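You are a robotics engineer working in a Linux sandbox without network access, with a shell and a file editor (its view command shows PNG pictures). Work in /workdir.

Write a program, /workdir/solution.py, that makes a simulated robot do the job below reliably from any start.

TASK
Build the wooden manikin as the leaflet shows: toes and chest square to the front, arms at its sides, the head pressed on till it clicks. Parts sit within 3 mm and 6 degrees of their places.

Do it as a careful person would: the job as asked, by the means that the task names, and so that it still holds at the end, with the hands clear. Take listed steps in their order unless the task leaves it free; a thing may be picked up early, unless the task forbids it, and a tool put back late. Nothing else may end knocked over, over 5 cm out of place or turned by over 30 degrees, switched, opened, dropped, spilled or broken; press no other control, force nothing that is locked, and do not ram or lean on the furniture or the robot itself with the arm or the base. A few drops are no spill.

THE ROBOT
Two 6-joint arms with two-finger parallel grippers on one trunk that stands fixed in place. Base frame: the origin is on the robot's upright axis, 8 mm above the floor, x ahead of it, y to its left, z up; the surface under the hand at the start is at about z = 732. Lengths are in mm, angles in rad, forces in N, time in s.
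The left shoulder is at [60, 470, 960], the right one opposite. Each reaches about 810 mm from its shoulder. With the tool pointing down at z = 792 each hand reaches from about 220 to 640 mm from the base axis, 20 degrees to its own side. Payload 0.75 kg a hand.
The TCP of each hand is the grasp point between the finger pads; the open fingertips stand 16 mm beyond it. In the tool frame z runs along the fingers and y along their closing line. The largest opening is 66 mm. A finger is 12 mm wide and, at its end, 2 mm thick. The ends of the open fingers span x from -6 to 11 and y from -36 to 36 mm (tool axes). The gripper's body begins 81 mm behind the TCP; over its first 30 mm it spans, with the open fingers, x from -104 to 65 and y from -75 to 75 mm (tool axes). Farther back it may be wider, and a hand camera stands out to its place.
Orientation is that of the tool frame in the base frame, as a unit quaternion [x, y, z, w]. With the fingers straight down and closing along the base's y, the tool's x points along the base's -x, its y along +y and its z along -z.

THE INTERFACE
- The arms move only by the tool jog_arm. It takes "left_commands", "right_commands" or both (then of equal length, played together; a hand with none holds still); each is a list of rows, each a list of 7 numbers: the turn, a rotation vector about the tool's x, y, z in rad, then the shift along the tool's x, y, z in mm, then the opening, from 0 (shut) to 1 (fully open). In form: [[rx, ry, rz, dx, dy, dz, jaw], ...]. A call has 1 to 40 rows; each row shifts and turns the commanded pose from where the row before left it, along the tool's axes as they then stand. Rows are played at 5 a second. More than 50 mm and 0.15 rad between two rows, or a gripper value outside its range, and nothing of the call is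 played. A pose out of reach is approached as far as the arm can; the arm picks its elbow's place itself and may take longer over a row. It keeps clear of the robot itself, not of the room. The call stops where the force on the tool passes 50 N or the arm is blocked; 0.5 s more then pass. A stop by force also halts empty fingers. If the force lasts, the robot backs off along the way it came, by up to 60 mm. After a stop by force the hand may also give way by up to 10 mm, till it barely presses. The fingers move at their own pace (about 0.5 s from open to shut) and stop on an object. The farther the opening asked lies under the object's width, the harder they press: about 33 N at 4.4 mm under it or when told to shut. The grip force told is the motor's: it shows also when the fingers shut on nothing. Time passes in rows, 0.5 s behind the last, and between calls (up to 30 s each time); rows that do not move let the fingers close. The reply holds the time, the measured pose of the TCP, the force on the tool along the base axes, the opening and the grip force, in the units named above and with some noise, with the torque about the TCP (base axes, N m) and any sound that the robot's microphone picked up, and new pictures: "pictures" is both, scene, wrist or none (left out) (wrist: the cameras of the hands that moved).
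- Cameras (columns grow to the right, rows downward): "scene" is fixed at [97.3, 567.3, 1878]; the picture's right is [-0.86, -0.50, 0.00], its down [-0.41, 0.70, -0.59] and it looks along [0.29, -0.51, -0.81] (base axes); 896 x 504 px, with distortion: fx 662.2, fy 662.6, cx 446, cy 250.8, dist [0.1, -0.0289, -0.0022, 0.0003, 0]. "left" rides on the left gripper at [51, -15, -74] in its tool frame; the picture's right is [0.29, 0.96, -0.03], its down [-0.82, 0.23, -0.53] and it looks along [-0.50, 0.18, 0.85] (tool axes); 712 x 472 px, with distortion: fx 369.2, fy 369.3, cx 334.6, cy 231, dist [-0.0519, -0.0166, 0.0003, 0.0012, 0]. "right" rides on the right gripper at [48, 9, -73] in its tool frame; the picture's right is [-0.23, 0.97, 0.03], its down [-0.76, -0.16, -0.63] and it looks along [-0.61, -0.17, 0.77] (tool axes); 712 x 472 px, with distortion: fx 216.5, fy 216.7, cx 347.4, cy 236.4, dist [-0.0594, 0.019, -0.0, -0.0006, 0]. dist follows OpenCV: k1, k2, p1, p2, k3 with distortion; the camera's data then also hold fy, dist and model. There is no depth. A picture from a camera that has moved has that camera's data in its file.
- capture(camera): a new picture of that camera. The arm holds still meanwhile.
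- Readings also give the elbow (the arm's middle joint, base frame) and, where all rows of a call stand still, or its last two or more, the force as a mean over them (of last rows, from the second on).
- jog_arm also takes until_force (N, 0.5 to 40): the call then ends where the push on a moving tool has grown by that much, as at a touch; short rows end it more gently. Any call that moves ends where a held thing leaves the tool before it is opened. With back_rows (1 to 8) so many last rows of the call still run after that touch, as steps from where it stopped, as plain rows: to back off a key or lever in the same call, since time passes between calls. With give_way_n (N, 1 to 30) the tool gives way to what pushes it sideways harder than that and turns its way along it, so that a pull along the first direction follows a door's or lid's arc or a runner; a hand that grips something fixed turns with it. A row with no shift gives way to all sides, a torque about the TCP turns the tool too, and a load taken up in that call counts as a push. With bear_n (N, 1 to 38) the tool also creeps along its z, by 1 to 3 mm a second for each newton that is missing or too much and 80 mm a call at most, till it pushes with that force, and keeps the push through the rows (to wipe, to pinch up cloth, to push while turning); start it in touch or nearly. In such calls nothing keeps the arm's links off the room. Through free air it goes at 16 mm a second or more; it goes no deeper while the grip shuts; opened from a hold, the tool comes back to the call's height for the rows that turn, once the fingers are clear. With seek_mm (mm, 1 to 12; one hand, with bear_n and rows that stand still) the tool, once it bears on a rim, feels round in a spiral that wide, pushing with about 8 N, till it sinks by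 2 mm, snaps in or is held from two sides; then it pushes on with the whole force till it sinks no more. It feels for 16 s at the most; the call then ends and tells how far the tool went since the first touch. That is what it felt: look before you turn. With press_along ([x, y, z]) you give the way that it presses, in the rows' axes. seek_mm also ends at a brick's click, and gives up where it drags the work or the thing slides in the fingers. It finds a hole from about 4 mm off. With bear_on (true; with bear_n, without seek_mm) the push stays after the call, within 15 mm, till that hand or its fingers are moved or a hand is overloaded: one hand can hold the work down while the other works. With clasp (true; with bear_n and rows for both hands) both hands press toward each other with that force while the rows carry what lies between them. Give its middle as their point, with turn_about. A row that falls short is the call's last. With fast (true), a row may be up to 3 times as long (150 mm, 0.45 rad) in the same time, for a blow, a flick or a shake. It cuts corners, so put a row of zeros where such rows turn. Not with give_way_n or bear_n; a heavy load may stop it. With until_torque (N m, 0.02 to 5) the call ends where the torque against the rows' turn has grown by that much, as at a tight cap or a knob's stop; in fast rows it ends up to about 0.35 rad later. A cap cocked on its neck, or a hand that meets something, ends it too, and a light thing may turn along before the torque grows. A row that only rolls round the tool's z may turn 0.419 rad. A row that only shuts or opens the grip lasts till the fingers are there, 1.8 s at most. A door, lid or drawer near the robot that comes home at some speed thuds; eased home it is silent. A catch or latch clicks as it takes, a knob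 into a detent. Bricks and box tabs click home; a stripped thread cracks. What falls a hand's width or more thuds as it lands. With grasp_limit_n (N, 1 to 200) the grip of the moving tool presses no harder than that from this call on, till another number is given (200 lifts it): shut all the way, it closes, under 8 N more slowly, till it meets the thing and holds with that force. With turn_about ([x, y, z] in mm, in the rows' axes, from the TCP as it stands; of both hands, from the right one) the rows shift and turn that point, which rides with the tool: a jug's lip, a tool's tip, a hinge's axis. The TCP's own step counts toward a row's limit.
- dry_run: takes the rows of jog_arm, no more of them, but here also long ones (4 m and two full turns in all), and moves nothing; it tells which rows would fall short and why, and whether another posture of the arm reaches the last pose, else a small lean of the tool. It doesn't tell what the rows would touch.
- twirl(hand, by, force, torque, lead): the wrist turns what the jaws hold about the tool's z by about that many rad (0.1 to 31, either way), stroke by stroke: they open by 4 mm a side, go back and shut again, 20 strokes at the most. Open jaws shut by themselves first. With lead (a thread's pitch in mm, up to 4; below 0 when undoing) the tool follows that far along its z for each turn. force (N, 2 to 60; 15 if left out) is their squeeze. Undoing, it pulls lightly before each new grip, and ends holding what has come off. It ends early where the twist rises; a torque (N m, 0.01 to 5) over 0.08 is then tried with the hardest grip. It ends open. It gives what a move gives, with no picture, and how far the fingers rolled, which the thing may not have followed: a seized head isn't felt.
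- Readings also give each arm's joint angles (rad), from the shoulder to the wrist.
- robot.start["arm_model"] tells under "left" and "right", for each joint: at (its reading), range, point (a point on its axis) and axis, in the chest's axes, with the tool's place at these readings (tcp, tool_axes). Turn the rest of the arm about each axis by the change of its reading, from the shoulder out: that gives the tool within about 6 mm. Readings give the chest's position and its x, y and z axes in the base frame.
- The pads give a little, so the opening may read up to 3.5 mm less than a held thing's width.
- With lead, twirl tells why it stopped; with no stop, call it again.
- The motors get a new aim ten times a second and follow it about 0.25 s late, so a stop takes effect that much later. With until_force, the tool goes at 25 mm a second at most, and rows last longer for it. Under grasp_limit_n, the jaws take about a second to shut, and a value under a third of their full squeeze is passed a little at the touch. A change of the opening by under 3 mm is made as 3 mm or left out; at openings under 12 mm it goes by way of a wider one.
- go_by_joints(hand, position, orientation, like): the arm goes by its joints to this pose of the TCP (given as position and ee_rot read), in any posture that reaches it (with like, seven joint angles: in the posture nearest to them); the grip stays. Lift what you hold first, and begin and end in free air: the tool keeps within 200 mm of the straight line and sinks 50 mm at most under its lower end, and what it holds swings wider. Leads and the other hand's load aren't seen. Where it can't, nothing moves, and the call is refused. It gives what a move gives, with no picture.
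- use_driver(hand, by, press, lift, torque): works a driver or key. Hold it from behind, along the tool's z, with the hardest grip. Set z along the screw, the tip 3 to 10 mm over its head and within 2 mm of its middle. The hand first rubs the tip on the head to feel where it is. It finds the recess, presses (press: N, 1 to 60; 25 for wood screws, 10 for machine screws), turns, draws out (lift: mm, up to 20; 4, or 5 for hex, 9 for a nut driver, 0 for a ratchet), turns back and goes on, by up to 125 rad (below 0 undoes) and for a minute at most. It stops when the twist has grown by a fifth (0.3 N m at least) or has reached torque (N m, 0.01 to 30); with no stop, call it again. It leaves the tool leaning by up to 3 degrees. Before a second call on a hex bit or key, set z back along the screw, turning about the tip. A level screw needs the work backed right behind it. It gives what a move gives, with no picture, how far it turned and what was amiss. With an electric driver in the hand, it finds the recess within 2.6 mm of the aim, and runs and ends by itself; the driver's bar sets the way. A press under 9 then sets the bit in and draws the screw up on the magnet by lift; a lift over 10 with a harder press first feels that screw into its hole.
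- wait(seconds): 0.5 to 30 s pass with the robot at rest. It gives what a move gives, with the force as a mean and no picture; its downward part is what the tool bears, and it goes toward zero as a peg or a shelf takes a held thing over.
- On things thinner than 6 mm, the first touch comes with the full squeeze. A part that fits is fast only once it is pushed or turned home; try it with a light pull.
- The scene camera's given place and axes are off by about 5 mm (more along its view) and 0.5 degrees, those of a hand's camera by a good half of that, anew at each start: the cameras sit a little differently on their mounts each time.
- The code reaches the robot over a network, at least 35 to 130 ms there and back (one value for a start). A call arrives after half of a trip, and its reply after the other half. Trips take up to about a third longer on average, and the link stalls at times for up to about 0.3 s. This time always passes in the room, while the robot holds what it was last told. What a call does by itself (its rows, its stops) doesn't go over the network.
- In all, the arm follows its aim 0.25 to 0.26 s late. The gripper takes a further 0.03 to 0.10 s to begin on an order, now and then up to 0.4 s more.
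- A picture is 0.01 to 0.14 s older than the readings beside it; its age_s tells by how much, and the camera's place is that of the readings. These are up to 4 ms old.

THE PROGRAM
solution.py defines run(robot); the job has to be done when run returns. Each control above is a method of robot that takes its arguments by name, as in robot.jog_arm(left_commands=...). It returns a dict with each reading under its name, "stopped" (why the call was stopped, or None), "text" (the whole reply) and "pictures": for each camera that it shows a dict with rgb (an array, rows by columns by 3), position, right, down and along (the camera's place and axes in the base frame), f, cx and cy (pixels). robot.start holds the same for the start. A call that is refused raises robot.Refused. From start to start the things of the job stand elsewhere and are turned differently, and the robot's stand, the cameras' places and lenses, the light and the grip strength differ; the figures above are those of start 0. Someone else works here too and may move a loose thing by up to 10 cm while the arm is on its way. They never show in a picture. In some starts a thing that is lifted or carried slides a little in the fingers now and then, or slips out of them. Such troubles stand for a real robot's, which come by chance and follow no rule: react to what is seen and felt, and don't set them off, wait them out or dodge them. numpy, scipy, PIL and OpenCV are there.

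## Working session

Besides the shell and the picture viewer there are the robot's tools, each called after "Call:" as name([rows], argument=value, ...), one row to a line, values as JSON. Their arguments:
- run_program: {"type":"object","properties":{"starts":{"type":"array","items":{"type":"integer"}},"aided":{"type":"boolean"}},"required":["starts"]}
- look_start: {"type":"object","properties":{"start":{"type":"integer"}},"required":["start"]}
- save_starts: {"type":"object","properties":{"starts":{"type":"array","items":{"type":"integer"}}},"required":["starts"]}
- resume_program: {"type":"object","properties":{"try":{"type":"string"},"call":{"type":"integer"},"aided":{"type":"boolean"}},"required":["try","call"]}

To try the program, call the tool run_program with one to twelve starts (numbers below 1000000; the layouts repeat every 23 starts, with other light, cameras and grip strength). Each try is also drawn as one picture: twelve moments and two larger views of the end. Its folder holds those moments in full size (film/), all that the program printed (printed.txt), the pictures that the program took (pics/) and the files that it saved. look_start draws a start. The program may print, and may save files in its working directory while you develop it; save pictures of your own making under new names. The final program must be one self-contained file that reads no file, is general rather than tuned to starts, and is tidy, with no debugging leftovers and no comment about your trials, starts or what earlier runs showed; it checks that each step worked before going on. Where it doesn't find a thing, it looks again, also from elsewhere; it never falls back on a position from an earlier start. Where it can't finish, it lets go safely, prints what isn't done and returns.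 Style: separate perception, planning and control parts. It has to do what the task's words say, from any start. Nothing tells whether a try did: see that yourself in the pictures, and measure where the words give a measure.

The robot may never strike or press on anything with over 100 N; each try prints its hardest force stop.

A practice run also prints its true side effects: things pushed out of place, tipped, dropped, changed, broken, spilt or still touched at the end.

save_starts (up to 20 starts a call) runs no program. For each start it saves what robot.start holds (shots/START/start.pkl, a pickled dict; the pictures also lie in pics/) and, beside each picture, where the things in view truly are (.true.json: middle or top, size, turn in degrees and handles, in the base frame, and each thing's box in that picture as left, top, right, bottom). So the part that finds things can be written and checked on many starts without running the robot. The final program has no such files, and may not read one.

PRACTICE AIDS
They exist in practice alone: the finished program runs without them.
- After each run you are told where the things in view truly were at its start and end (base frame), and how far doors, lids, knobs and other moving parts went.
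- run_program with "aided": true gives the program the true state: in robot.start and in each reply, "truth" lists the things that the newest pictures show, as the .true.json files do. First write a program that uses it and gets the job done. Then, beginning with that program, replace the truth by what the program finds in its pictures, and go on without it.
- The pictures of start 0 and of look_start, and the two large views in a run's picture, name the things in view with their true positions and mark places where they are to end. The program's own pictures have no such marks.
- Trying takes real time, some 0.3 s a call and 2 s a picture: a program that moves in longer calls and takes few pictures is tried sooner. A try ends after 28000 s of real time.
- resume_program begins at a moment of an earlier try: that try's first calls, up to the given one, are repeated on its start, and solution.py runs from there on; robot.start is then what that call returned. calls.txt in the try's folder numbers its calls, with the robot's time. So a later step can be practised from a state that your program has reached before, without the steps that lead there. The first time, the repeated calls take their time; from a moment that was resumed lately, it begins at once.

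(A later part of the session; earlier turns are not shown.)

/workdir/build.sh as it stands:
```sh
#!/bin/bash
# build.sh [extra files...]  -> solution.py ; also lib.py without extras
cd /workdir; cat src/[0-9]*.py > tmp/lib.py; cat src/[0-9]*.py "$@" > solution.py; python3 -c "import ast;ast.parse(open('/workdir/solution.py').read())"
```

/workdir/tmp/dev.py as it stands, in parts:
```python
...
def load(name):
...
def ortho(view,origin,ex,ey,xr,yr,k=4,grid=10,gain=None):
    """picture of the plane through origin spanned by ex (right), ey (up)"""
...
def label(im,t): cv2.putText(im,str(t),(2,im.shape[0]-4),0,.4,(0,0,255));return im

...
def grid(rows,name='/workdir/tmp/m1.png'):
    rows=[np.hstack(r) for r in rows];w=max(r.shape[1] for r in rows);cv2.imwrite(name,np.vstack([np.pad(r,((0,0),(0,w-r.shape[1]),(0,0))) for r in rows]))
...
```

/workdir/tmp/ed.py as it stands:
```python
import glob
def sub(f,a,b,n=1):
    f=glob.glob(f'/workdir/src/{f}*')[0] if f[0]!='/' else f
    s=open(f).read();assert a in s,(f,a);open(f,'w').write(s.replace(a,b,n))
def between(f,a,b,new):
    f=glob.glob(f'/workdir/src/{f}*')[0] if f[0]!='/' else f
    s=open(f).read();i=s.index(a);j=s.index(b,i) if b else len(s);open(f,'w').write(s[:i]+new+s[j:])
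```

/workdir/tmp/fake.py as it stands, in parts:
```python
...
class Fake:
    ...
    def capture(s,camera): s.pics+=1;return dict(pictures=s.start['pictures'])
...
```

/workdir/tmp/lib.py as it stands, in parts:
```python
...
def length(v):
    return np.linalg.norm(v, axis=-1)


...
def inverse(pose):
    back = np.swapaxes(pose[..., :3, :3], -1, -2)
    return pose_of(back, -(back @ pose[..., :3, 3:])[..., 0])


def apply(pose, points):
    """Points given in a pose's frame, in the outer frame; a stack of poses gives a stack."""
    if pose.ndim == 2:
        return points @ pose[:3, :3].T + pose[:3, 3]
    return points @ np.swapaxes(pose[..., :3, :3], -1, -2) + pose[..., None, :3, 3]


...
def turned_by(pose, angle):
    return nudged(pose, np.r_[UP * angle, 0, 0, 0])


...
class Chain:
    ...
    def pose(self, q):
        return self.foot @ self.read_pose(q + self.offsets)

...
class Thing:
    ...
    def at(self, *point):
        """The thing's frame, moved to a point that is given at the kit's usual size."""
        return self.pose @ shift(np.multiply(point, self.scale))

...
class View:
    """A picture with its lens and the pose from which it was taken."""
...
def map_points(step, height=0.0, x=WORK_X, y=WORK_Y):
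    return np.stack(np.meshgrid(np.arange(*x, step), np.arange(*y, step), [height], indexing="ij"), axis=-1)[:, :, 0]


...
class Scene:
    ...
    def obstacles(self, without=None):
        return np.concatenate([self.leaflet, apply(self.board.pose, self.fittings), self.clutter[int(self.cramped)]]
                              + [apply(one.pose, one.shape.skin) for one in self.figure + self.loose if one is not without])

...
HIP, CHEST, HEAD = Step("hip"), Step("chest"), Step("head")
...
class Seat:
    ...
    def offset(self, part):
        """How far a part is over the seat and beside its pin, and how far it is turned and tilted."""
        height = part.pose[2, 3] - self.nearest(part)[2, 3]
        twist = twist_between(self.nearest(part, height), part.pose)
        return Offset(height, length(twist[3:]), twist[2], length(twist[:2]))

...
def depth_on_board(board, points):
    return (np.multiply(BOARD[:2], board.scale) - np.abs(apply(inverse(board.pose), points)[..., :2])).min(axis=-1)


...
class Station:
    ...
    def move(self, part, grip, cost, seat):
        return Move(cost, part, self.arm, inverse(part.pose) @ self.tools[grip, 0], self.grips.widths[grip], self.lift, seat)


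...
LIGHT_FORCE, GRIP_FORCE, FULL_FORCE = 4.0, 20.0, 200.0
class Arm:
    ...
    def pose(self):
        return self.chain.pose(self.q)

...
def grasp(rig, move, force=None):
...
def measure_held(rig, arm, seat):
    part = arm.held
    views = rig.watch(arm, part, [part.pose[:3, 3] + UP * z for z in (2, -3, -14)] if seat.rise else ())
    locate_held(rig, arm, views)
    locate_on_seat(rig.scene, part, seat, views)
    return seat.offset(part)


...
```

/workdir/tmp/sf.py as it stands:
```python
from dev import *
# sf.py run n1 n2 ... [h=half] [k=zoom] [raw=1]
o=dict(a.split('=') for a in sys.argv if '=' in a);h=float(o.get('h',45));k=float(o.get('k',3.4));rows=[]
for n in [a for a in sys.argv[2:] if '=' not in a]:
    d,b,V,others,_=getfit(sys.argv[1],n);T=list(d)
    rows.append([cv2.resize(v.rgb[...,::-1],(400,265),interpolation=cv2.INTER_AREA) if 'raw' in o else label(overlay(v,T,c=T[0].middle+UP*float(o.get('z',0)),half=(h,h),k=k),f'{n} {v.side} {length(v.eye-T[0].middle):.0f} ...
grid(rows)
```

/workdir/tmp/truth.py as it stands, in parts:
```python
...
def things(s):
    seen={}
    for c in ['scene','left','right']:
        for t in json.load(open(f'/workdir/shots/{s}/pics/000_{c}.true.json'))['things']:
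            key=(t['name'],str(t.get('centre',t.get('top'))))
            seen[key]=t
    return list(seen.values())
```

```bash
cd /workdir/tmp; cat tr.py; python3 tr.py 062_start289 136 150; grep -n "^144\|^ 144\|call 144" ../runs/062_start289/calls.txt | cut -c1-900; awk '$1>=196 && $1<=372' ../runs/062_start289/log.txt | cut -c1-200
```

```text
from dev import *
for t in trace(sys.argv[1]):
    if int(sys.argv[2])<=t[0]<=int(sys.argv[3]): print(t[0],f'{t[1]:.1f}','/'.join(t[3][1:4]),t[4][0],t[5],'' if t[6] is None else ((t[6]-t[5])*1e3).round().astype(int),t[8].round().astype(int),t[10],t[11][:3,3].round().astype(int))
137 232.8 follow/travel/tour l [-0.25 -0.47  1.97  0.    1.47  0.  ] [  0 -20  -1   3   3   0] [ 4 -2  2] 66.0 [ 300  412 1078]
138 235.4 follow/travel/tour r [0.07 0.14 1.97 0.86 1.54 0.43] [-5 -5  4  9  5  6] [0 0 2] 66.0 [ 351 -294  980]
139 236.5 tour/side_views/explore l [-0.25 -0.47  1.97 -0.    1.48  0.  ] [ -1 -21  -1   3   1   0] [ 4 -1  2] 66.0 [ 300  412 1078]
141 240.8 follow/travel/tour r [-0.61  0.63  2.11  1.04  1.72  0.06] [-1 -2  0  1  6  3] [0 0 2] 66.0 [ 361 -467  876]
142 241.8 tour/side_views/explore l [-0.25 -0.47  1.97 -0.    1.48  0.  ] [ -1 -21  -1   3   1   0] [ 4 -1  1] 66.0 [ 300  412 1078]
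144 243.3 follow/travel/tour r [-0.6   0.51  2.11  1.05  1.72  0.06] [  387  -106   503   224  -176 -1432] [-1  1  2] 66.0 [ 367 -470  904]
145 245.4 work/run/run l [-0.25 -0.47  1.97 -0.    1.48  0.  ] [ -2 -20  -1   3   2  -1] [1 0 1] 66.0 [ 300  412 1078]
146 249.2 follow/travel/go r [ 0.24 -0.47  1.97  0.    1.47 -0.01] [ 12 -16 -16  -5  -1   3] [ 1  0 -1] 66.0 [ 308 -405 1082]
147 250.0 rest/take_stock/advance r [ 0.25 -0.47  1.97  0.    1.47 -0.  ]  [-1  0 -2] 66.0 [ 307 -404 1082]
148 253.2 follow/travel/tour l [ 0.24  0.13  1.87 -0.79  1.11  1.66] [  8 -16  -3  -9   1  11] [-5 -1  0] 66.0 [476 447 975]
149 254.3 tour/overview/take_stock l [ 0.24  0.13  1.87 -0.79  1.11  1.66] [  8 -17  -2 -10   1  11] [-5 -2 -1] 66.0 [476 447 975]
144:144 243.3 s jog_arm
 200   fit 125 take_stock llllllllrrrrrrrrr board s0.64 n1781 r[-0.  0.  0.] d[0.1 0.2 0. ]
 200 FOUND thigh0.80 thigh0.83 waist0.63 arm0.60 shin0.65 chest0.63 shin0.57 arm0.66 hip0.66 head0.66
 200 CHECKPOINT 336.80 352s cpu 39s
 200 GRASP plinth right cost 0.0 w25.8 at [ 326. -197.  750.] dir [ 0.15 -0.01 -0.99] -> [ 155.54 -127.87   10.  ]
 207   fit 126 reach rr plinth s0.69 n843 r[0.2 0.3 0.1] d[-0.7 -0.2  0.7]
 211   fit 127 reach rrr plinth s0.72 n1309 r[ 0.2 -0.1 -0.2] d[-0.2  0.3 -0.2]
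 214  closed 26.30 err [ 0.03 -0.49 -0.38]
 217   fit 128 has_slipped r plinth s0.81 n420 r[ 0.2 -0.1 -0.1] d[-0.1  0.1 -0.1]
 228   fit 129 locate_held rll plinth s0.64 n1194 r[-0.4 -0.  -0.8] d[-0.3  0.  -0.4]
 228   fit 130 locate_on_seat rll plinth s0.65 n1196 r[-0.   0.  -0.1] d[-0.  0. -0.]
 228  measured h23.6 a2.2 turn-0.8 tilt0.3 rise 0.00
 239  aimed h9.2 a2.3 turn-0.3 tilt0.4
 240  lowered False h8.3 a2.2 turn0.1 tilt0.4 [-8.1 -5.1 21.5]
 253   fit 131 locate_on_seat rll plinth s0.23 n1244 r[-0.5 -1.7 -0.7] d[ 1.3  3.  -0.7]
 253 TROUBLE the plinth is not seen where it should be fetch deliver locate_on_seat require_seen
 311   fit 132 take_stock llllllllrrrrrrrrr board s0.66 n1742 r[-0.  0.  0.] d[0.2 0.1 0. ]
 311 FOUND thigh0.82 thigh0.83 waist0.66 arm0.59 shin0.64 chest0.62 shin0.63 arm0.65 hip0.64 head0.63
 311 CHECKPOINT 534.40 577s cpu 45s
 311 GRASP plinth right cost 0.0 w25.8 at [ 342. -202.  752.] dir [ 0.17 -0.02 -0.99] -> [ 154.46 -127.6    10.  ]
 318   fit 133 reach rr plinth s0.68 n825 r[ 0.4  0.1 -0.1] d[-0.3  0.   0.6]
 322   fit 134 reach rrr plinth s0.70 n1283 r[ 0.1 -0.1 -0.1] d[-0.2  0.4 -0.2]
 325  closed 26.30 err [ 0.35  0.21 -0.52]
 328   fit 135 has_slipped r plinth s0.78 n419 r[ 0.2 -0.4 -0.1] d[-0.1  0.3  0. ]
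 339   fit 136 locate_held rll plinth s0.67 n1217 r[-0.5 -0.2 -0.6] d[ 0.  0. -0.]
 339   fit 137 locate_on_seat rll plinth s0.67 n1216 r[-0.  0. -0.] d[-0.  0.  0.]
 339  measured h23.9 a1.9 turn-0.6 tilt0.5 rise 0.00
 350  aimed h8.4 a1.8 turn-0.2 tilt0.4
 352  lowered False h7.8 a1.3 turn0.2 tilt0.4 [-6.  -3.7 14.5]
 364   fit 138 locate_on_seat rll plinth s0.45 n1392 r[0.3 0.3 0.4] d[ 0.8  1.8 -3.6]
 364 CHECKPOINT 626.90 694s cpu 48s
 367 GRASP shin right cost 4.3 w15.7 at [407.  68. 775.] dir [ 0.44  0.24 -0.87] -> Step(name='shin', side=-1)
```

```bash
cd /workdir/tmp; awk '$1>=1200' ../runs/062_start278/log.txt | grep -v "locate_figure\|fit_from\|CHECKP" | cut -c1-200
```

```text
1215   fit 2282 locate_on_seat lrr plinth s0.84 n233 r[ 0.   0.  -0.1] d[ 0.4 -0.1 -0. ]
1215   fit 2283 locate_on_seat lrr head s0.73 n254 r[ 0.4  1.  -1.1] d[-0.6 -0.1 -1.3] hip s0.63 n210 r[-0.4 -0.1  0.3] d[-1.  -0.4  0.2]
1215 PLACED head 0 h-1.4 a0.5 turn0.0 tilt1.1 3619s 
1267 CORRECT arm 1 h0.1 a0.6 turn2.9 tilt3.9 
1267 TWIST right -2.94 cost 12.0 dir [-0.1   0.12 -0.99] [ 0.   -0.99 -0.12]
1274   fit 2286 reach rr arm s0.65 n321 r[ 0.  -0.1  0.9] d[-0.  -0.4  0.4]
1278   fit 2287 reach rrr arm s0.56 n506 r[ 0.1  0.  -0.4] d[-0.   0.3  0. ]
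1283  reached [-1.12  0.18  0.2 ]
1287 INSPECTED False arm+ 0.6, arm- 1.6, chest -1.5, shin+ 1.5, shin- 0.8 
1342 CORRECT chest 0 h0.1 a1.0 turn-3.2 tilt0.3 
1342 GRASP chest right cost 1.2 w28.8 at [356. -84. 963.] dir [ 0.48  0.14 -0.87] -> Step(name='chest', side=0)
1349   fit 2290 reach rr chest s0.53 n195 r[-0.2 -0.5 -0.8] d[ 0.3 -0.7 -0.4]
1353   fit 2291 reach rrr chest s0.55 n254 r[-0.7  0.7  0.6] d[-0.4  0.  -0.3]
1356  closed 27.90 err [0.93 0.31 0.59]
1366   fit 2292 locate_held rll chest s0.65 n174 r[ 1.1 -1.5 -0.3] d[0.9 1.6 0.4]
1366   fit 2293 locate_on_seat rll plinth s0.80 n345 r[ 0.   0.  -0.4] d[ 0.1 -0.3 -0. ]
1366   fit 2294 locate_on_seat rll chest s0.61 n181 r[-0.5 -0.1  0.2] d[0.  1.1 0. ] hip s0.59 n146 r[-0.3 -0.2 -0.6] d[-0.3  0.6  0.1]
1366  measured h-0.3 a0.8 turn-3.5 tilt1.3 rise 61.53
1369 INSPECTED False arm+ 0.7, arm- 0.1, chest -0.2, shin+ 1.4, shin- 0.6 
1424 CORRECT arm 1 h-0.0 a1.0 turn4.4 tilt3.8 
1424 GRASP arm right cost 7.1 w11.0 at [385. -74. 975.] dir [-0.47  0.6  -0.64] -> Step(name='arm', side=1)
1431   fit 2297 reach rr arm s0.66 n293 r[-0.1  0.1  0.6] d[ 1.  -1.   0.8]
1435   fit 2298 reach rrr arm s0.69 n398 r[-0.2 -0.1  1.1] d[-0.6  0.2 -0.2]
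1439  closed 9.90 err [-0.28  0.72 -1.26]
1449   fit 2299 locate_held rll arm s0.68 n365 r[-0.5  0.1  0.1] d[-0.6  0.9 -0.4]
1449   fit 2300 locate_on_seat rll plinth s0.83 n391 r[0.  0.  0.2] d[-0.5 -0.1 -0.1]
1449   fit 2301 locate_on_seat rll arm s0.68 n369 r[-0.6 -0.   0.6] d[ 0.5  1.7 -0.3] chest s0.56 n270 r[-0.2  0.5  1.2] d[0.3 0.9 0.2]
1449  measured h0.0 a0.8 turn6.8 tilt4.1 rise 16.95
1460 CORRECT arm -1 h-0.0 a0.3 turn3.2 tilt4.0 
1463 TWIST right -3.21 cost 2.9 dir [-0.22  0.   -0.97] [ 0. -1.  0.]
1470   fit 2302 reach rr arm s0.62 n376 r[-0.4 -0.2  3.9] d[-0.3  0.5  0.7]
1474   fit 2303 reach rrr arm s0.58 n569 r[-0.   0.1  0.5] d[ 0.1  0.3 -0.1]
1480  reached [0.83 0.08 0.56]
1484 INSPECTED False arm+ -0.9, arm- 4.4, chest 1.7, shin+ 1.8, shin- 0.8 
1536 CORRECT chest 0 h-0.5 a0.6 turn3.3 tilt0.2 
1536 GRASP chest right cost 1.2 w28.8 at [356. -84. 963.] dir [ 0.46  0.19 -0.87] -> Step(name='chest', side=0)
1543   fit 2306 reach rr chest s0.54 n183 r[-2.1  0.8 -1.1] d[-0.3 -1.6 -0.4]
1547   fit 2307 reach rrr chest s0.56 n240 r[-0.7  0.  -0.3] d[-0.  -0.2 -0.3]
1550  closed 27.50 err [ 1.76 -0.97  0.49]
1560   fit 2308 locate_held rll chest s0.55 n189 r[ 2.5  0.4 -3.5] d[0.2 1.5 0.4]
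1560   fit 2309 locate_on_seat rll plinth s0.71 n195 r[ 0.   0.  -0.3] d[ 0.3  0.3 -0.1]
1560   fit 2310 locate_on_seat rll chest s0.53 n209 r[ 1.4  0.1 -0.9] d[-0.3  2.4  0.1] hip s0.63 n110 r[-0.2  0.4 -1.9] d[-1.   0.7  0.1]
1560  measured h-0.3 a0.2 turn-2.8 tilt1.8 rise 61.53
1562 INSPECTED False arm+ 1.1, arm- 4.1, chest 0.1, shin+ 1.3, shin- 0.5 
1617 CORRECT chest 0 h-0.6 a1.4 turn3.3 tilt0.2 
1617 GRASP chest right cost 1.2 w28.8 at [356. -84. 963.] dir [ 0.46  0.19 -0.87] -> Step(name='chest', side=0)
1624   fit 2313 reach rr chest s0.56 n225 r[-0.1  0.2 -0.1] d[ 0.1 -1.2 -0.1]
1628   fit 2314 reach rrr chest s0.59 n310 r[-0.1  0.1 -0.1] d[-0.3  0.3 -0.1]
1631  closed 28.20 err [ 0.83 -1.43 -0.73]
1641   fit 2315 locate_held rll chest s0.52 n229 r[ 0.6  0.7 -4.6] d[ 0.4 -0.8 -0. ]
1641   fit 2316 locate_on_seat rll plinth s0.84 n133 r[0.  0.  0.1] d[ 0.2 -0.6 -0.2]
1641   fit 2317 locate_on_seat rll chest s0.48 n249 r[-0.3  0.  -0.9] d[-0.4  1.6  0.2] hip s0.57 n180 r[ 0.2 -0.7 -1.2] d[0.5 1.3 0.2]
1641  measured h-1.3 a1.9 turn-8.9 tilt0.6 rise 61.53
1645 INSPECTED False arm+ 0.3, arm- 3.4, chest -0.1, shin+ 1.7, shin- 0.3 
1700 CORRECT chest 0 h-0.1 a1.6 turn8.6 tilt0.2 
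1700 GRASP chest right cost 1.3 w28.8 at [356. -84. 963.] dir [ 0.44  0.23 -0.87] -> Step(name='chest', side=0)
1707   fit 2320 reach rr chest s0.50 n197 r[ 0.2 -0.4 -0.2] d[ 0.6 -0.3 -0.6]
1711   fit 2321 reach rrr chest s0.54 n248 r[-0.1 -0.5  0.2] d[ 0.2  0.3 -0.1]
1714  closed 27.90 err [-0.2  -1.11 -1.61]
1724   fit 2322 locate_held rll chest s0.60 n218 r[ 0.7  0.3 -1.3] d[0.  0.3 0.6]
1724   fit 2323 locate_on_seat rll plinth s0.81 n201 r[0.  0.  0.1] d[ 0.3 -0.3 -0.2]
1724   fit 2324 locate_on_seat rll chest s0.58 n204 r[-0.5 -0.  -0.3] d[ 0.3  1.  -0.1] hip s0.59 n165 r[ 0.2 -0.1 -1.7] d[0.6 0.5 0.3]
1724  measured h-0.7 a0.5 turn7.0 tilt0.8 rise 61.53
1727 INSPECTED False arm+ 7.6, arm- 9.2, chest 0.0, shin+ 1.7, shin- 1.0 
1782 INSPECTED True arm+ -0.7, arm- 1.2, chest 0.8, shin+ 1.9, shin- 0.9 
1782 END 5730s
```

```bash
cd /workdir/tmp; python3 sf.py 062_start289 131 138 h=100 k=2.2; cp m1.png m2.png; python3 sf.py 062_start278 2310 2317 h=45 k=4.4
```

```text
(no output)
```

View /workdir/tmp/m2.png

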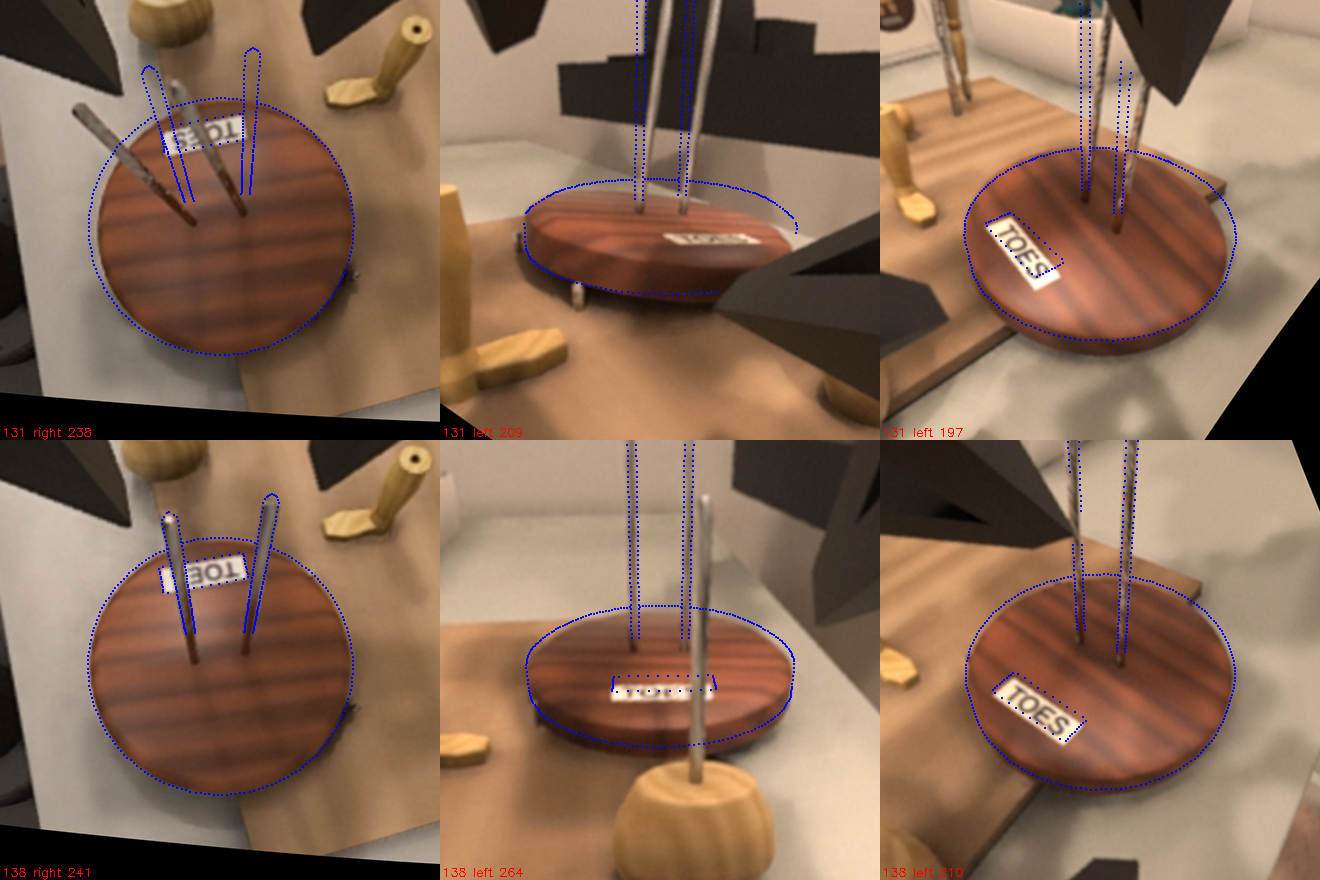

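View /workdir/tmp/m1.png

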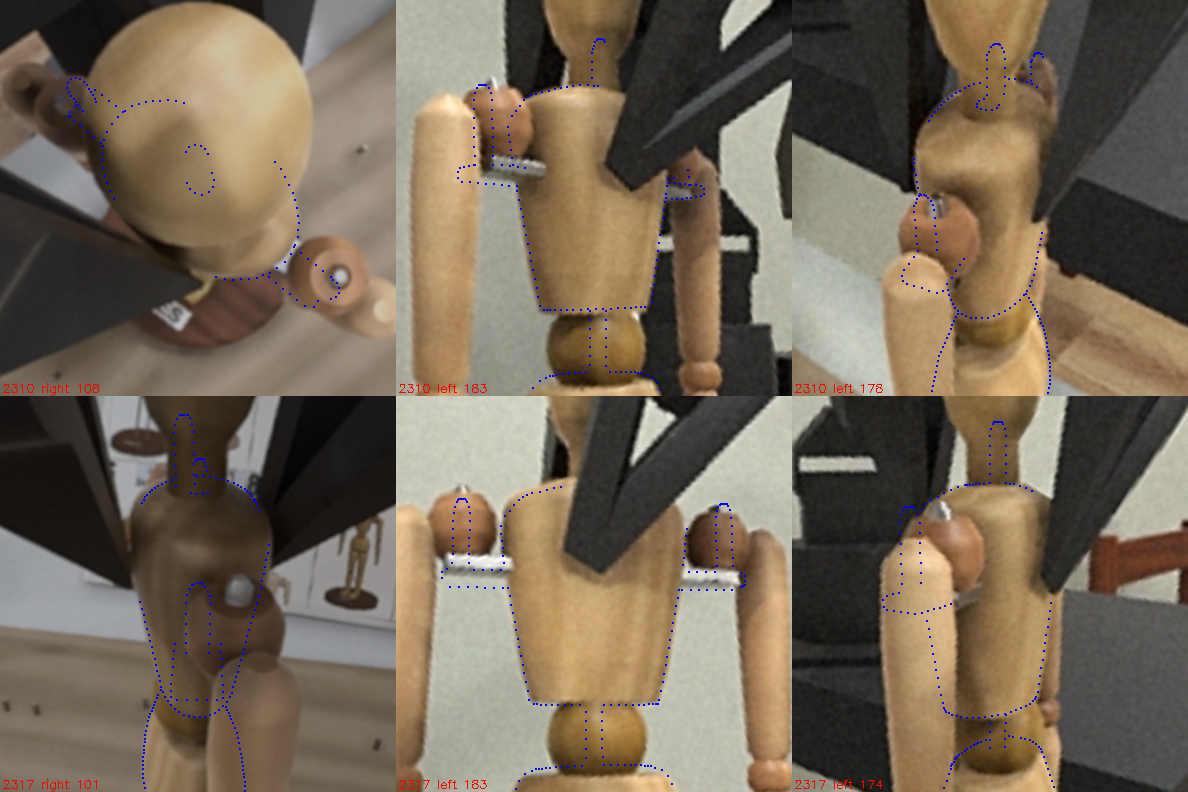

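```bash
cd /workdir/tmp; python3 - <<'E'
from ed import *
between('52','    Its turn as measured before the grip counts','    part.pose = turned_by(part.pose, turn - seat','''    Its turn as measured before the grip counts as much as that measured between the fingers,
    and alone for a chest whose shoulders are hidden by the arms.
    """
    arm, part, seat = move.arm, move.part, move.seat
    turn = seat.offset(part).turn
    grasp(rig, move, LIGHT_FORCE)
    if seat.step != CHEST or HEAD not in rig.scene.built:
        gripped = measure_held(rig, arm, seat).turn
        turn = gripped + np.clip(turn - gripped, -0.1, 0.1) / 2
''')
E
cd ..; ./build.sh src/dev.py; cd tmp; cat > e63.py <<'E'
from dev import *
seen={}
for f in sorted(glob.glob('../runs/0[3-6]*/scene.pkl'),reverse=True):
    n=int(f.split('start')[1].split('/')[0])
    if n in seen: continue
    try: j=pickle.load(open(f,'rb'));sc=j.scene;assert not sc.built;sc.obstacles()
    except Exception as e: continue
    b,p=sc.board,sc.plinth
    spots=apply(b.at(0,0,10),map_points(2.0,0,(-250,250),(-135,135)).reshape(-1,3))
    ob=sc.obstacles(without=p);ob=ob[np.abs(ob[:,2]-spots[0,2]-20)<17]
    gap=cKDTree(ob[:,:2]).query(spots[:,:2])[0]-62*p.scale;dep=depth_on_board(b,spots);dist=length((spots-p.pose[:3,3])[:,:2])
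    cost=30/dep.clip(.1,50)+15/gap.clip(.1,25)+.005*dist
    o=[]
    for lim in(43,90,250):
        i=np.argmin(np.where(dist<lim,cost,1e9));o.append(f'c{cost[i]:.1f} dep{dep[i]:.0f} gap{gap[i]:.0f} d{dist[i]:.0f} {spots[i,:2].round()}')
    seen[n]=f"{n%23:2d} {n} {apply(inverse(b.pose),p.pose[:3,3])[:2].round()} "+' | '.join(o)
print(*sorted(seen.values()),sep='\n')
E
python3 e63.py; cat ../src/x4.py
```

```text
 0 230 [  3. -91.] c1.2 dep50 gap48 d2 [429. -66.] | c1.2 dep50 gap48 d2 [429. -66.] | c1.2 dep50 gap48 d2 [429. -66.]
 0 253 [  3. -91.] c1.2 dep50 gap48 d2 [429. -66.] | c1.2 dep50 gap48 d2 [429. -66.] | c1.2 dep50 gap48 d2 [429. -66.]
 1 231 [  50. -133.] c2.1 dep26 gap22 d42 [403. -59.] | c1.6 dep50 gap26 d82 [425. -25.] | c1.6 dep50 gap26 d82 [425. -25.]
 1 277 [  50. -132.] c2.0 dep28 gap20 d43 [405. -59.] | c1.6 dep50 gap25 d82 [425. -26.] | c1.6 dep50 gap25 d82 [425. -26.]
 2 2 [   3. -120.] c1.4 dep50 gap29 d31 [352. -85.] | c1.4 dep50 gap29 d31 [352. -85.] | c1.4 dep50 gap29 d31 [352. -85.]
 2 209 [   3. -120.] c1.4 dep50 gap29 d31 [352. -84.] | c1.4 dep50 gap29 d31 [352. -84.] | c1.4 dep50 gap29 d31 [352. -84.]
 2 278 [   3. -120.] c1.4 dep50 gap28 d31 [352. -84.] | c1.4 dep50 gap28 d31 [352. -84.] | c1.4 dep50 gap28 d31 [352. -84.]
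 3 233 [  67. -128.] c1.6 dep40 gap23 d43 [ 338. -207.] | c1.5 dep50 gap25 d53 [ 348. -204.] | c1.5 dep50 gap25 d53 [ 348. -204.]
 3 279 [  67. -128.] c1.6 dep40 gap23 d43 [ 337. -207.] | c1.5 dep50 gap25 d53 [ 348. -204.] | c1.5 dep50 gap25 d53 [ 348. -204.]
 4 280 [  15. -126.] c1.4 dep51 gap43 d39 [ 373. -102.] | c1.4 dep51 gap43 d39 [ 373. -102.] | c1.4 dep51 gap43 d39 [ 373. -102.]
 4 4 [  16. -125.] c1.4 dep49 gap43 d36 [ 371. -102.] | c1.4 dep49 gap43 d36 [ 371. -102.] | c1.4 dep49 gap43 d36 [ 371. -102.]
 5 235 [ 18. -84.] c1.2 dep50 gap38 d3 [342. -64.] | c1.2 dep50 gap38 d3 [342. -64.] | c1.2 dep50 gap38 d3 [342. -64.]
 6 236 [  46. -132.] c1.4 dep50 gap25 d38 [421. -98.] | c1.4 dep50 gap25 d38 [421. -98.] | c1.4 dep50 gap25 d38 [421. -98.]
 6 282 [  47. -132.] c1.4 dep50 gap25 d38 [421. -98.] | c1.4 dep50 gap25 d38 [421. -98.] | c1.4 dep50 gap25 d38 [421. -98.]
 7 237 [-62. -88.] c1.3 dep58 gap25 d26 [413. -22.] | c1.3 dep58 gap25 d26 [413. -22.] | c1.3 dep58 gap25 d26 [413. -22.]
 8 284 [ 51. -54.] c1.3 dep86 gap25 d17 [321. -76.] | c1.3 dep86 gap25 d17 [321. -76.] | c1.3 dep86 gap25 d17 [321. -76.]
 8 8 [ 51. -54.] c1.3 dep85 gap25 d17 [320. -76.] | c1.3 dep85 gap25 d17 [320. -76.] | c1.3 dep85 gap25 d17 [320. -76.]
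 9 239 [-50. -81.] c1.3 dep52 gap26 d20 [353.   7.] | c1.3 dep52 gap26 d20 [353.   7.] | c1.3 dep52 gap26 d20 [353.   7.]
10 240 [ -5. -90.] c1.2 dep51 gap51 d3 [450. -93.] | c1.2 dep51 gap51 d3 [450. -93.] | c1.2 dep51 gap51 d3 [450. -93.]
11 241 [ -5. -82.] c1.2 dep57 gap55 d1 [ 353. -141.] | c1.2 dep57 gap55 d1 [ 353. -141.] | c1.2 dep57 gap55 d1 [ 353. -141.]
12 242 [ -32. -127.] c1.4 dep50 gap26 d36 [362. -31.] | c1.4 dep50 gap26 d36 [362. -31.] | c1.4 dep50 gap26 d36 [362. -31.]
13 220 [ 140. -136.] c8.6 dep6 gap4 d15 [ 338. -206.] | c5.1 dep10 gap8 d90 [ 335. -286.] | c2.1 dep112 gap25 d188 [457. -62.]
13 289 [ 140. -135.] c8.5 dep6 gap4 d15 [ 339. -206.] | c5.1 dep10 gap9 d89 [ 336. -286.] | c2.1 dep112 gap25 d188 [457. -62.]
14 14 [ -97. -143.] c3.1 dep16 gap15 d43 [357.  -3.] | c1.6 dep50 gap26 d86 [391. -31.] | c1.6 dep50 gap26 d86 [391. -31.]
14 290 [ -96. -144.] c3.1 dep16 gap15 d43 [357.  -3.] | c1.6 dep50 gap26 d86 [391. -31.] | c1.6 dep50 gap26 d86 [391. -31.]
15 222 [  70. -145.] c2.7 dep18 gap20 d43 [ 367. -108.] | c1.6 dep50 gap26 d80 [396. -85.] | c1.6 dep50 gap26 d80 [396. -85.]
16 246 [  16. -122.] c1.6 dep40 gap25 d42 [ 365. -133.] | c1.5 dep50 gap26 d58 [ 377. -123.] | c1.5 dep50 gap26 d58 [ 377. -123.]
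17 247 [ -34. -105.] c1.3 dep49 gap26 d14 [378.  -2.] | c1.3 dep49 gap26 d14 [378.  -2.] | c1.3 dep49 gap26 d14 [378.  -2.]
18 248 [ -23. -132.] c1.5 dep44 gap36 d41 [373. -84.] | c1.4 dep50 gap35 d47 [378. -84.] | c1.4 dep50 gap35 d47 [378. -84.]
18 271 [ -23. -132.] c1.5 dep44 gap36 d41 [372. -84.] | c1.4 dep50 gap35 d47 [378. -84.] | c1.4 dep50 gap35 d47 [378. -84.]
19 249 [ -23. -126.] c1.4 dep48 gap25 d36 [347. -37.] | c1.4 dep48 gap25 d36 [347. -37.] | c1.4 dep48 gap25 d36 [347. -37.]
20 250 [  2. -49.] c1.3 dep84 gap25 d10 [442. -16.] | c1.3 dep84 gap25 d10 [442. -16.] | c1.3 dep84 gap25 d10 [442. -16.]
21 251 [  6. -93.] c1.3 dep51 gap36 d14 [383. -11.] | c1.3 dep51 gap36 d14 [383. -11.] | c1.3 dep51 gap36 d14 [383. -11.]
22 252 [ -19. -139.] c1.8 dep31 gap30 d42 [ 357. -109.] | c1.5 dep51 gap25 d66 [ 375. -133.] | c1.5 dep51 gap25 d66 [ 375. -133.]

SQUARE_AT_LAST['arm']=0.8*DEG
Job.needs_correction=lambda s,st:not s.sits_well(st) and s.corrections[st]<3
```

```bash
cd /workdir; cat > solution.py <<'E'
def run(robot):
    print({k:v for k,v in robot.start.items() if k.startswith('right')}, robot.start.get('text'))
    robot.capture(camera='scene'); robot.capture(camera='right'); robot.capture(camera='left')
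E
```

```text
(no output)
```

Call:
resume_program(try="062_start289", call=144)

```text
start 289: the program ran to its end; ended at 244 s after 3 calls; force stops 0; side effects: none; picture: runs/063_start289/film.png
truly, at the start (base frame, mm): manikin plinth middle [313.0, -199.0, 811.0], turned 171.0 degrees; manikin shin middle [429.0, -163.0, 769.0], turned -99.0 degrees; manikin thigh middle [647.0, 117.0, 760.0], turned 7.0 degrees; manikin shin middle [402.0, 54.0, 769.0], turned -18.0 degrees; manikin thigh middle [616.0, -98.0, 760.0], turned -25.0 degrees; hip block middle [351.0, -91.0, 794.0], turned 171.0 degrees; waist ball middle [452.0, 77.0, 749.0], turned 122.0 degrees; chest block middle [328.0, 58.0, 756.0], turned -152.0 degrees; manikin arm middle [576.0, 120.0, 806.0], turned -95.0 degrees; manikin arm middle [521.0, -255.0, 806.0], turned -95.0 degrees; manikin head middle [526.0, -198.0, 753.0], turned 39.0 degrees; manikin board middle [471.0, -73.0, 798.0], turned -95.0 degrees; manikin leaflet middle [785.0, -146.0, 865.0], turned -86.0 degrees
truly, at the end (base frame, mm): manikin plinth middle [313.0, -199.0, 811.0], turned 171.0 degrees; manikin shin middle [429.0, -163.0, 769.0], turned -99.0 degrees; manikin thigh middle [647.0, 117.0, 760.0], turned 7.0 degrees; manikin shin middle [402.0, 54.0, 769.0], turned -18.0 degrees; manikin thigh middle [616.0, -98.0, 760.0], turned -25.0 degrees; hip block middle [351.0, -91.0, 794.0], turned 171.0 degrees; waist ball middle [452.0, 77.0, 749.0], turned 122.0 degrees; chest block middle [328.0, 58.0, 756.0], turned -152.0 degrees; manikin arm middle [576.0, 120.0, 806.0], turned -95.0 degrees; manikin arm middle [521.0, -255.0, 806.0], turned -95.0 degrees; manikin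 head middle [526.0, -198.0, 753.0], turned 39.0 degrees; teal t-shirt middle [588.0, -505.0, 769.0], its own corners (two of the hem, then the upper outer ends) [[528.0, -502.0, 738.0], [582.0, -502.0, 738.0], [613.0, -608.0, 738.0], [546.0, -423.0, 738.0]], the middle of its top edge [672.0, -522.0, 740.0], 19% lying open; shirt basket middle [585.0, -516.0, 762.0], turned -95.0 degrees; manikin board middle [471.0, -73.0, 798.0], turned -95.0 degrees
{'right_position': [361.0, -469.0, 907.5], 'right_ee_rot': [0.44, 0.606, 0.563, -0.351], 'right_ft_force': [-1.3, -0.1, 1.8], 'right_wrist_torque': [0.04, -0.01, -0.05], 'right_grip_width': 66.0, 'right_gripper_force': 0.0, 'right_joint angles': [-0.6, 0.513, 0.0, 2.11, 1.045, 1.716, 0.061], 'right_elbow': [224.0, -583.0, 1192.1], "right joints allow a turn about the tool's z of": [2.967, -2.967]} time_s: 243.3
left_position: [302.5, 409.1, 1078.7]
left_ee_rot: [0.124, 0.989, -0.01, 0.082]
left_ft_force: [1.4, 0.2, 1.1]
left_wrist_torque: [-0.01, 0.04, -0.02]
left_grip_width: 66.0
left_gripper_force: 0.0
left_joint angles: [0.246, -0.468, 0.0, 1.969, 0.0, 1.475, -0.005]
left_elbow: [-20.0, 490.1, 1255.1]
right_position: [361.0, -469.0, 907.5]
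right_ee_rot: [0.44, 0.606, 0.563, -0.351]
right_ft_force: [-1.3, -0.1, 1.8]
right_wrist_torque: [0.04, -0.01, -0.05]
right_grip_width: 66.0
right_gripper_force: 0.0
right_joint angles: [-0.6, 0.513, 0.0, 2.11, 1.045, 1.716, 0.061]
right_elbow: [224.0, -583.0, 1192.1]
right joints allow a turn about the tool's z of: [2.967, -2.967]
the right forearm leant on something, up to 17 N
chest position: [0.2, -0.1, 960.0]
chest axes: [[1.0, 0.0, 0.0], [0.0, 1.0, 0.0], [0.0, 0.0, 1.0]]
stops so far: 1
stopped in row 4 (right hand): the arm was blocked; the commanded pose is now the measured one
```

```bash
cd /workdir; ./build.sh src/dev.py; ls runs/063_start289/pics runs/063_start289/film; head -c 600 runs/062_start289/calls.txt; grep -l "leant" runs/*/*.txt
```

```text
runs/063_start289/film:
00_0s.png
01_18s.png
02_32s.png
03_52s.png
04_71s.png
05_82s.png
06_102s.png
07_114s.png
08_172s.png
09_203s.png
10_228s.png
11_244s.png

runs/063_start289/pics:
173_scene.json
173_scene.png
174_right.json
174_right.png
175_left.json
175_left.png
1 1.7 s go_by_joints
2 3.3 s go_by_joints
3 6.1 s jog_arm
4 7.2 s wait
5 7.3 s capture
6 10.7 s jog_arm
7 11.8 s wait
8 11.9 s capture
9 14.5 s jog_arm
10 15.6 s wait
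11 15.6 s capture
12 18.4 s jog_arm
13 19.5 s wait
14 19.6 s capture
15 22.2 s jog_arm
16 23.3 s wait
17 23.3 s capture
18 26.6 s jog_arm
19 27.7 s wait
20 27.8 s capture
21 31.9 s jog_arm
22 33.0 s wait
23 33.1 s capture
24 35.5 s jog_arm
25 36.6 s wait
26 36.6 s capture
27 39.0 s jog_arm
28 40.0 s wait
29 40.1 s capture
30 42.9 s jog_arm
31 44.0 s wait
32 44.0 s capture
33 47.4 s jog_arm
34 48.5 s wait
35 48.6 s capture
36 52.0runs/063_start289/printed.txt
```

View /workdir/runs/063_start289/film.png

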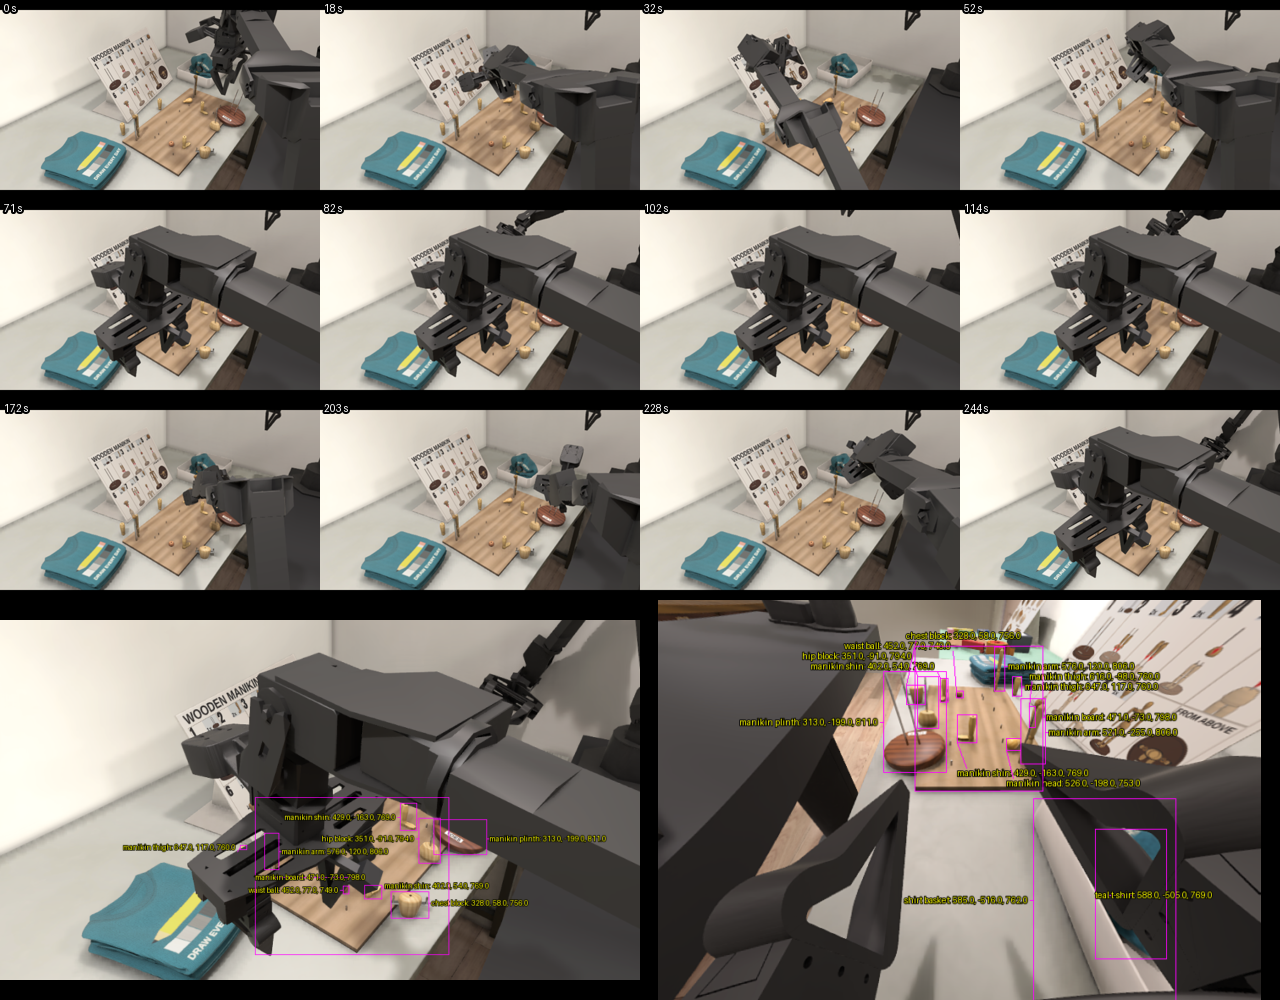

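```bash
cd /workdir/tmp; sed -n 1,60p ../src/30_views.py; cat truth.py; ls ../shots | tr '\n' ' '
```

```text
# ======================================================================================
# Perception: pictures and calibration
# ======================================================================================

class View:
    """A picture with its lens and the pose from which it was taken."""

    def __init__(self, picture, side, q=None, width=None):
        self.rgb = np.ascontiguousarray(picture["rgb"], np.uint8)
        self.side, self.q, self.width = side, q, width
        self.f = float(picture["f"])
        self.focal = np.array([self.f, picture.get("fy", self.f)])
        self.centre = np.array([picture["cx"], picture["cy"]]) - 0.5
        self.dist = np.array(picture.get("dist", np.zeros(5)), float)
        axes = np.array([picture["right"], picture["down"], picture["along"]], float).T
        self.told = pose_of(Rotation.from_matrix(axes).as_matrix(), picture["position"])
        self.pose, self.tool = self.told, None
        self.other_hand = []

    def place_on(self, chain, mount):
        self.tool = chain.pose(self.q)
        self.pose = self.tool @ mount

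    @property
    def hands(self):
        """The robot's parts that may cover something, as pose, solids and a margin."""
        return [(self.tool, fingers(round(self.width)), 1.5)] + self.other_hand

    @property
    def eye(self):
        return self.pose[:3, 3]

    def to_pixels(self, local):
        """Pixels of points in the camera's frame; points beside or behind it land far outside."""
        flat = local[..., :2] / np.maximum(local[..., 2:], 1e-3)
        x, y = flat[..., 0], flat[..., 1]
        r2 = np.minimum(x * x + y * y, self.widest ** 2)
        k1, k2, p1, p2, k3 = self.dist.tolist()
        radial = 1 + r2 * (k1 + r2 * (k2 + r2 * k3))
        skew = np.clip(2 * (p1 * y + p2 * x), -0.05, 0.05)
        bent = np.stack([x * (radial + skew) + p2 * r2, y * (radial + skew) + p1 * r2], axis=-1)
        return np.clip(bent * self.focal.astype(bent.dtype) + self.centre.astype(bent.dtype), -3e4, 3e4)

    def lens_table(self):
        """Undistorted and distorted radii, as far as the lens model rises."""
        radius = np.linspace(0, 4, 2001)
        k1, k2, _, _, k3 = self.dist
        bent = radius * (1 + k1 * radius ** 2 + k2 * radius ** 4 + k3 * radius ** 6)
        count = np.argmax(np.r_[np.diff(bent) < 0.25 * radius[1], True]) + 1
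        return radius[:count], bent[:count]

    @property
    def widest(self):
        return float(self.lens_table[0][-1])

    def project(self, points):
        return self.to_pixels(apply(inverse(self.pose).astype(points.dtype), points))

    def local_rays(self, pixels):
import json,pickle,numpy as np
def things(s):
    seen={}
    for c in ['scene','left','right']:
        for t in json.load(open(f'/workdir/shots/{s}/pics/000_{c}.true.json'))['things']:
            key=(t['name'],str(t.get('centre',t.get('top'))))
            seen[key]=t
    return list(seen.values())
0 1 10 100014 11 12 13 14 15 16 17 18 19 2 20 21 22 23 24 25 3 36 37 38 39 4 46 47 48 5 6 60 7 8 9 
```

```bash
cd /workdir/tmp; cat > e64.py <<'E'
from dev import *
from truth import things
ims=[]
for s in range(23):
    st=pickle.load(open(f'../shots/{s}/start.pkl','rb'));v=View(st['pictures']['scene'],'scene')
    B=[t for t in things(s) if 'board' in t['name']]
    z=B[0]['centre'][2]-B[0]['size'][2]/2 if B else 740
    im=ortho(v,np.array([0,0,z]),np.array([0,-1.,0]),np.array([1.,0,0]),(300,1100),(100,1200),0.3,100)
    ims.append(label(im,f"{s} {np.round(B[0]['centre'][:2]) if B else ''}"))
grid([ims[i:i+6] for i in range(0,23,6)])
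E
python3 e64.py
```

```text
(no output)
```

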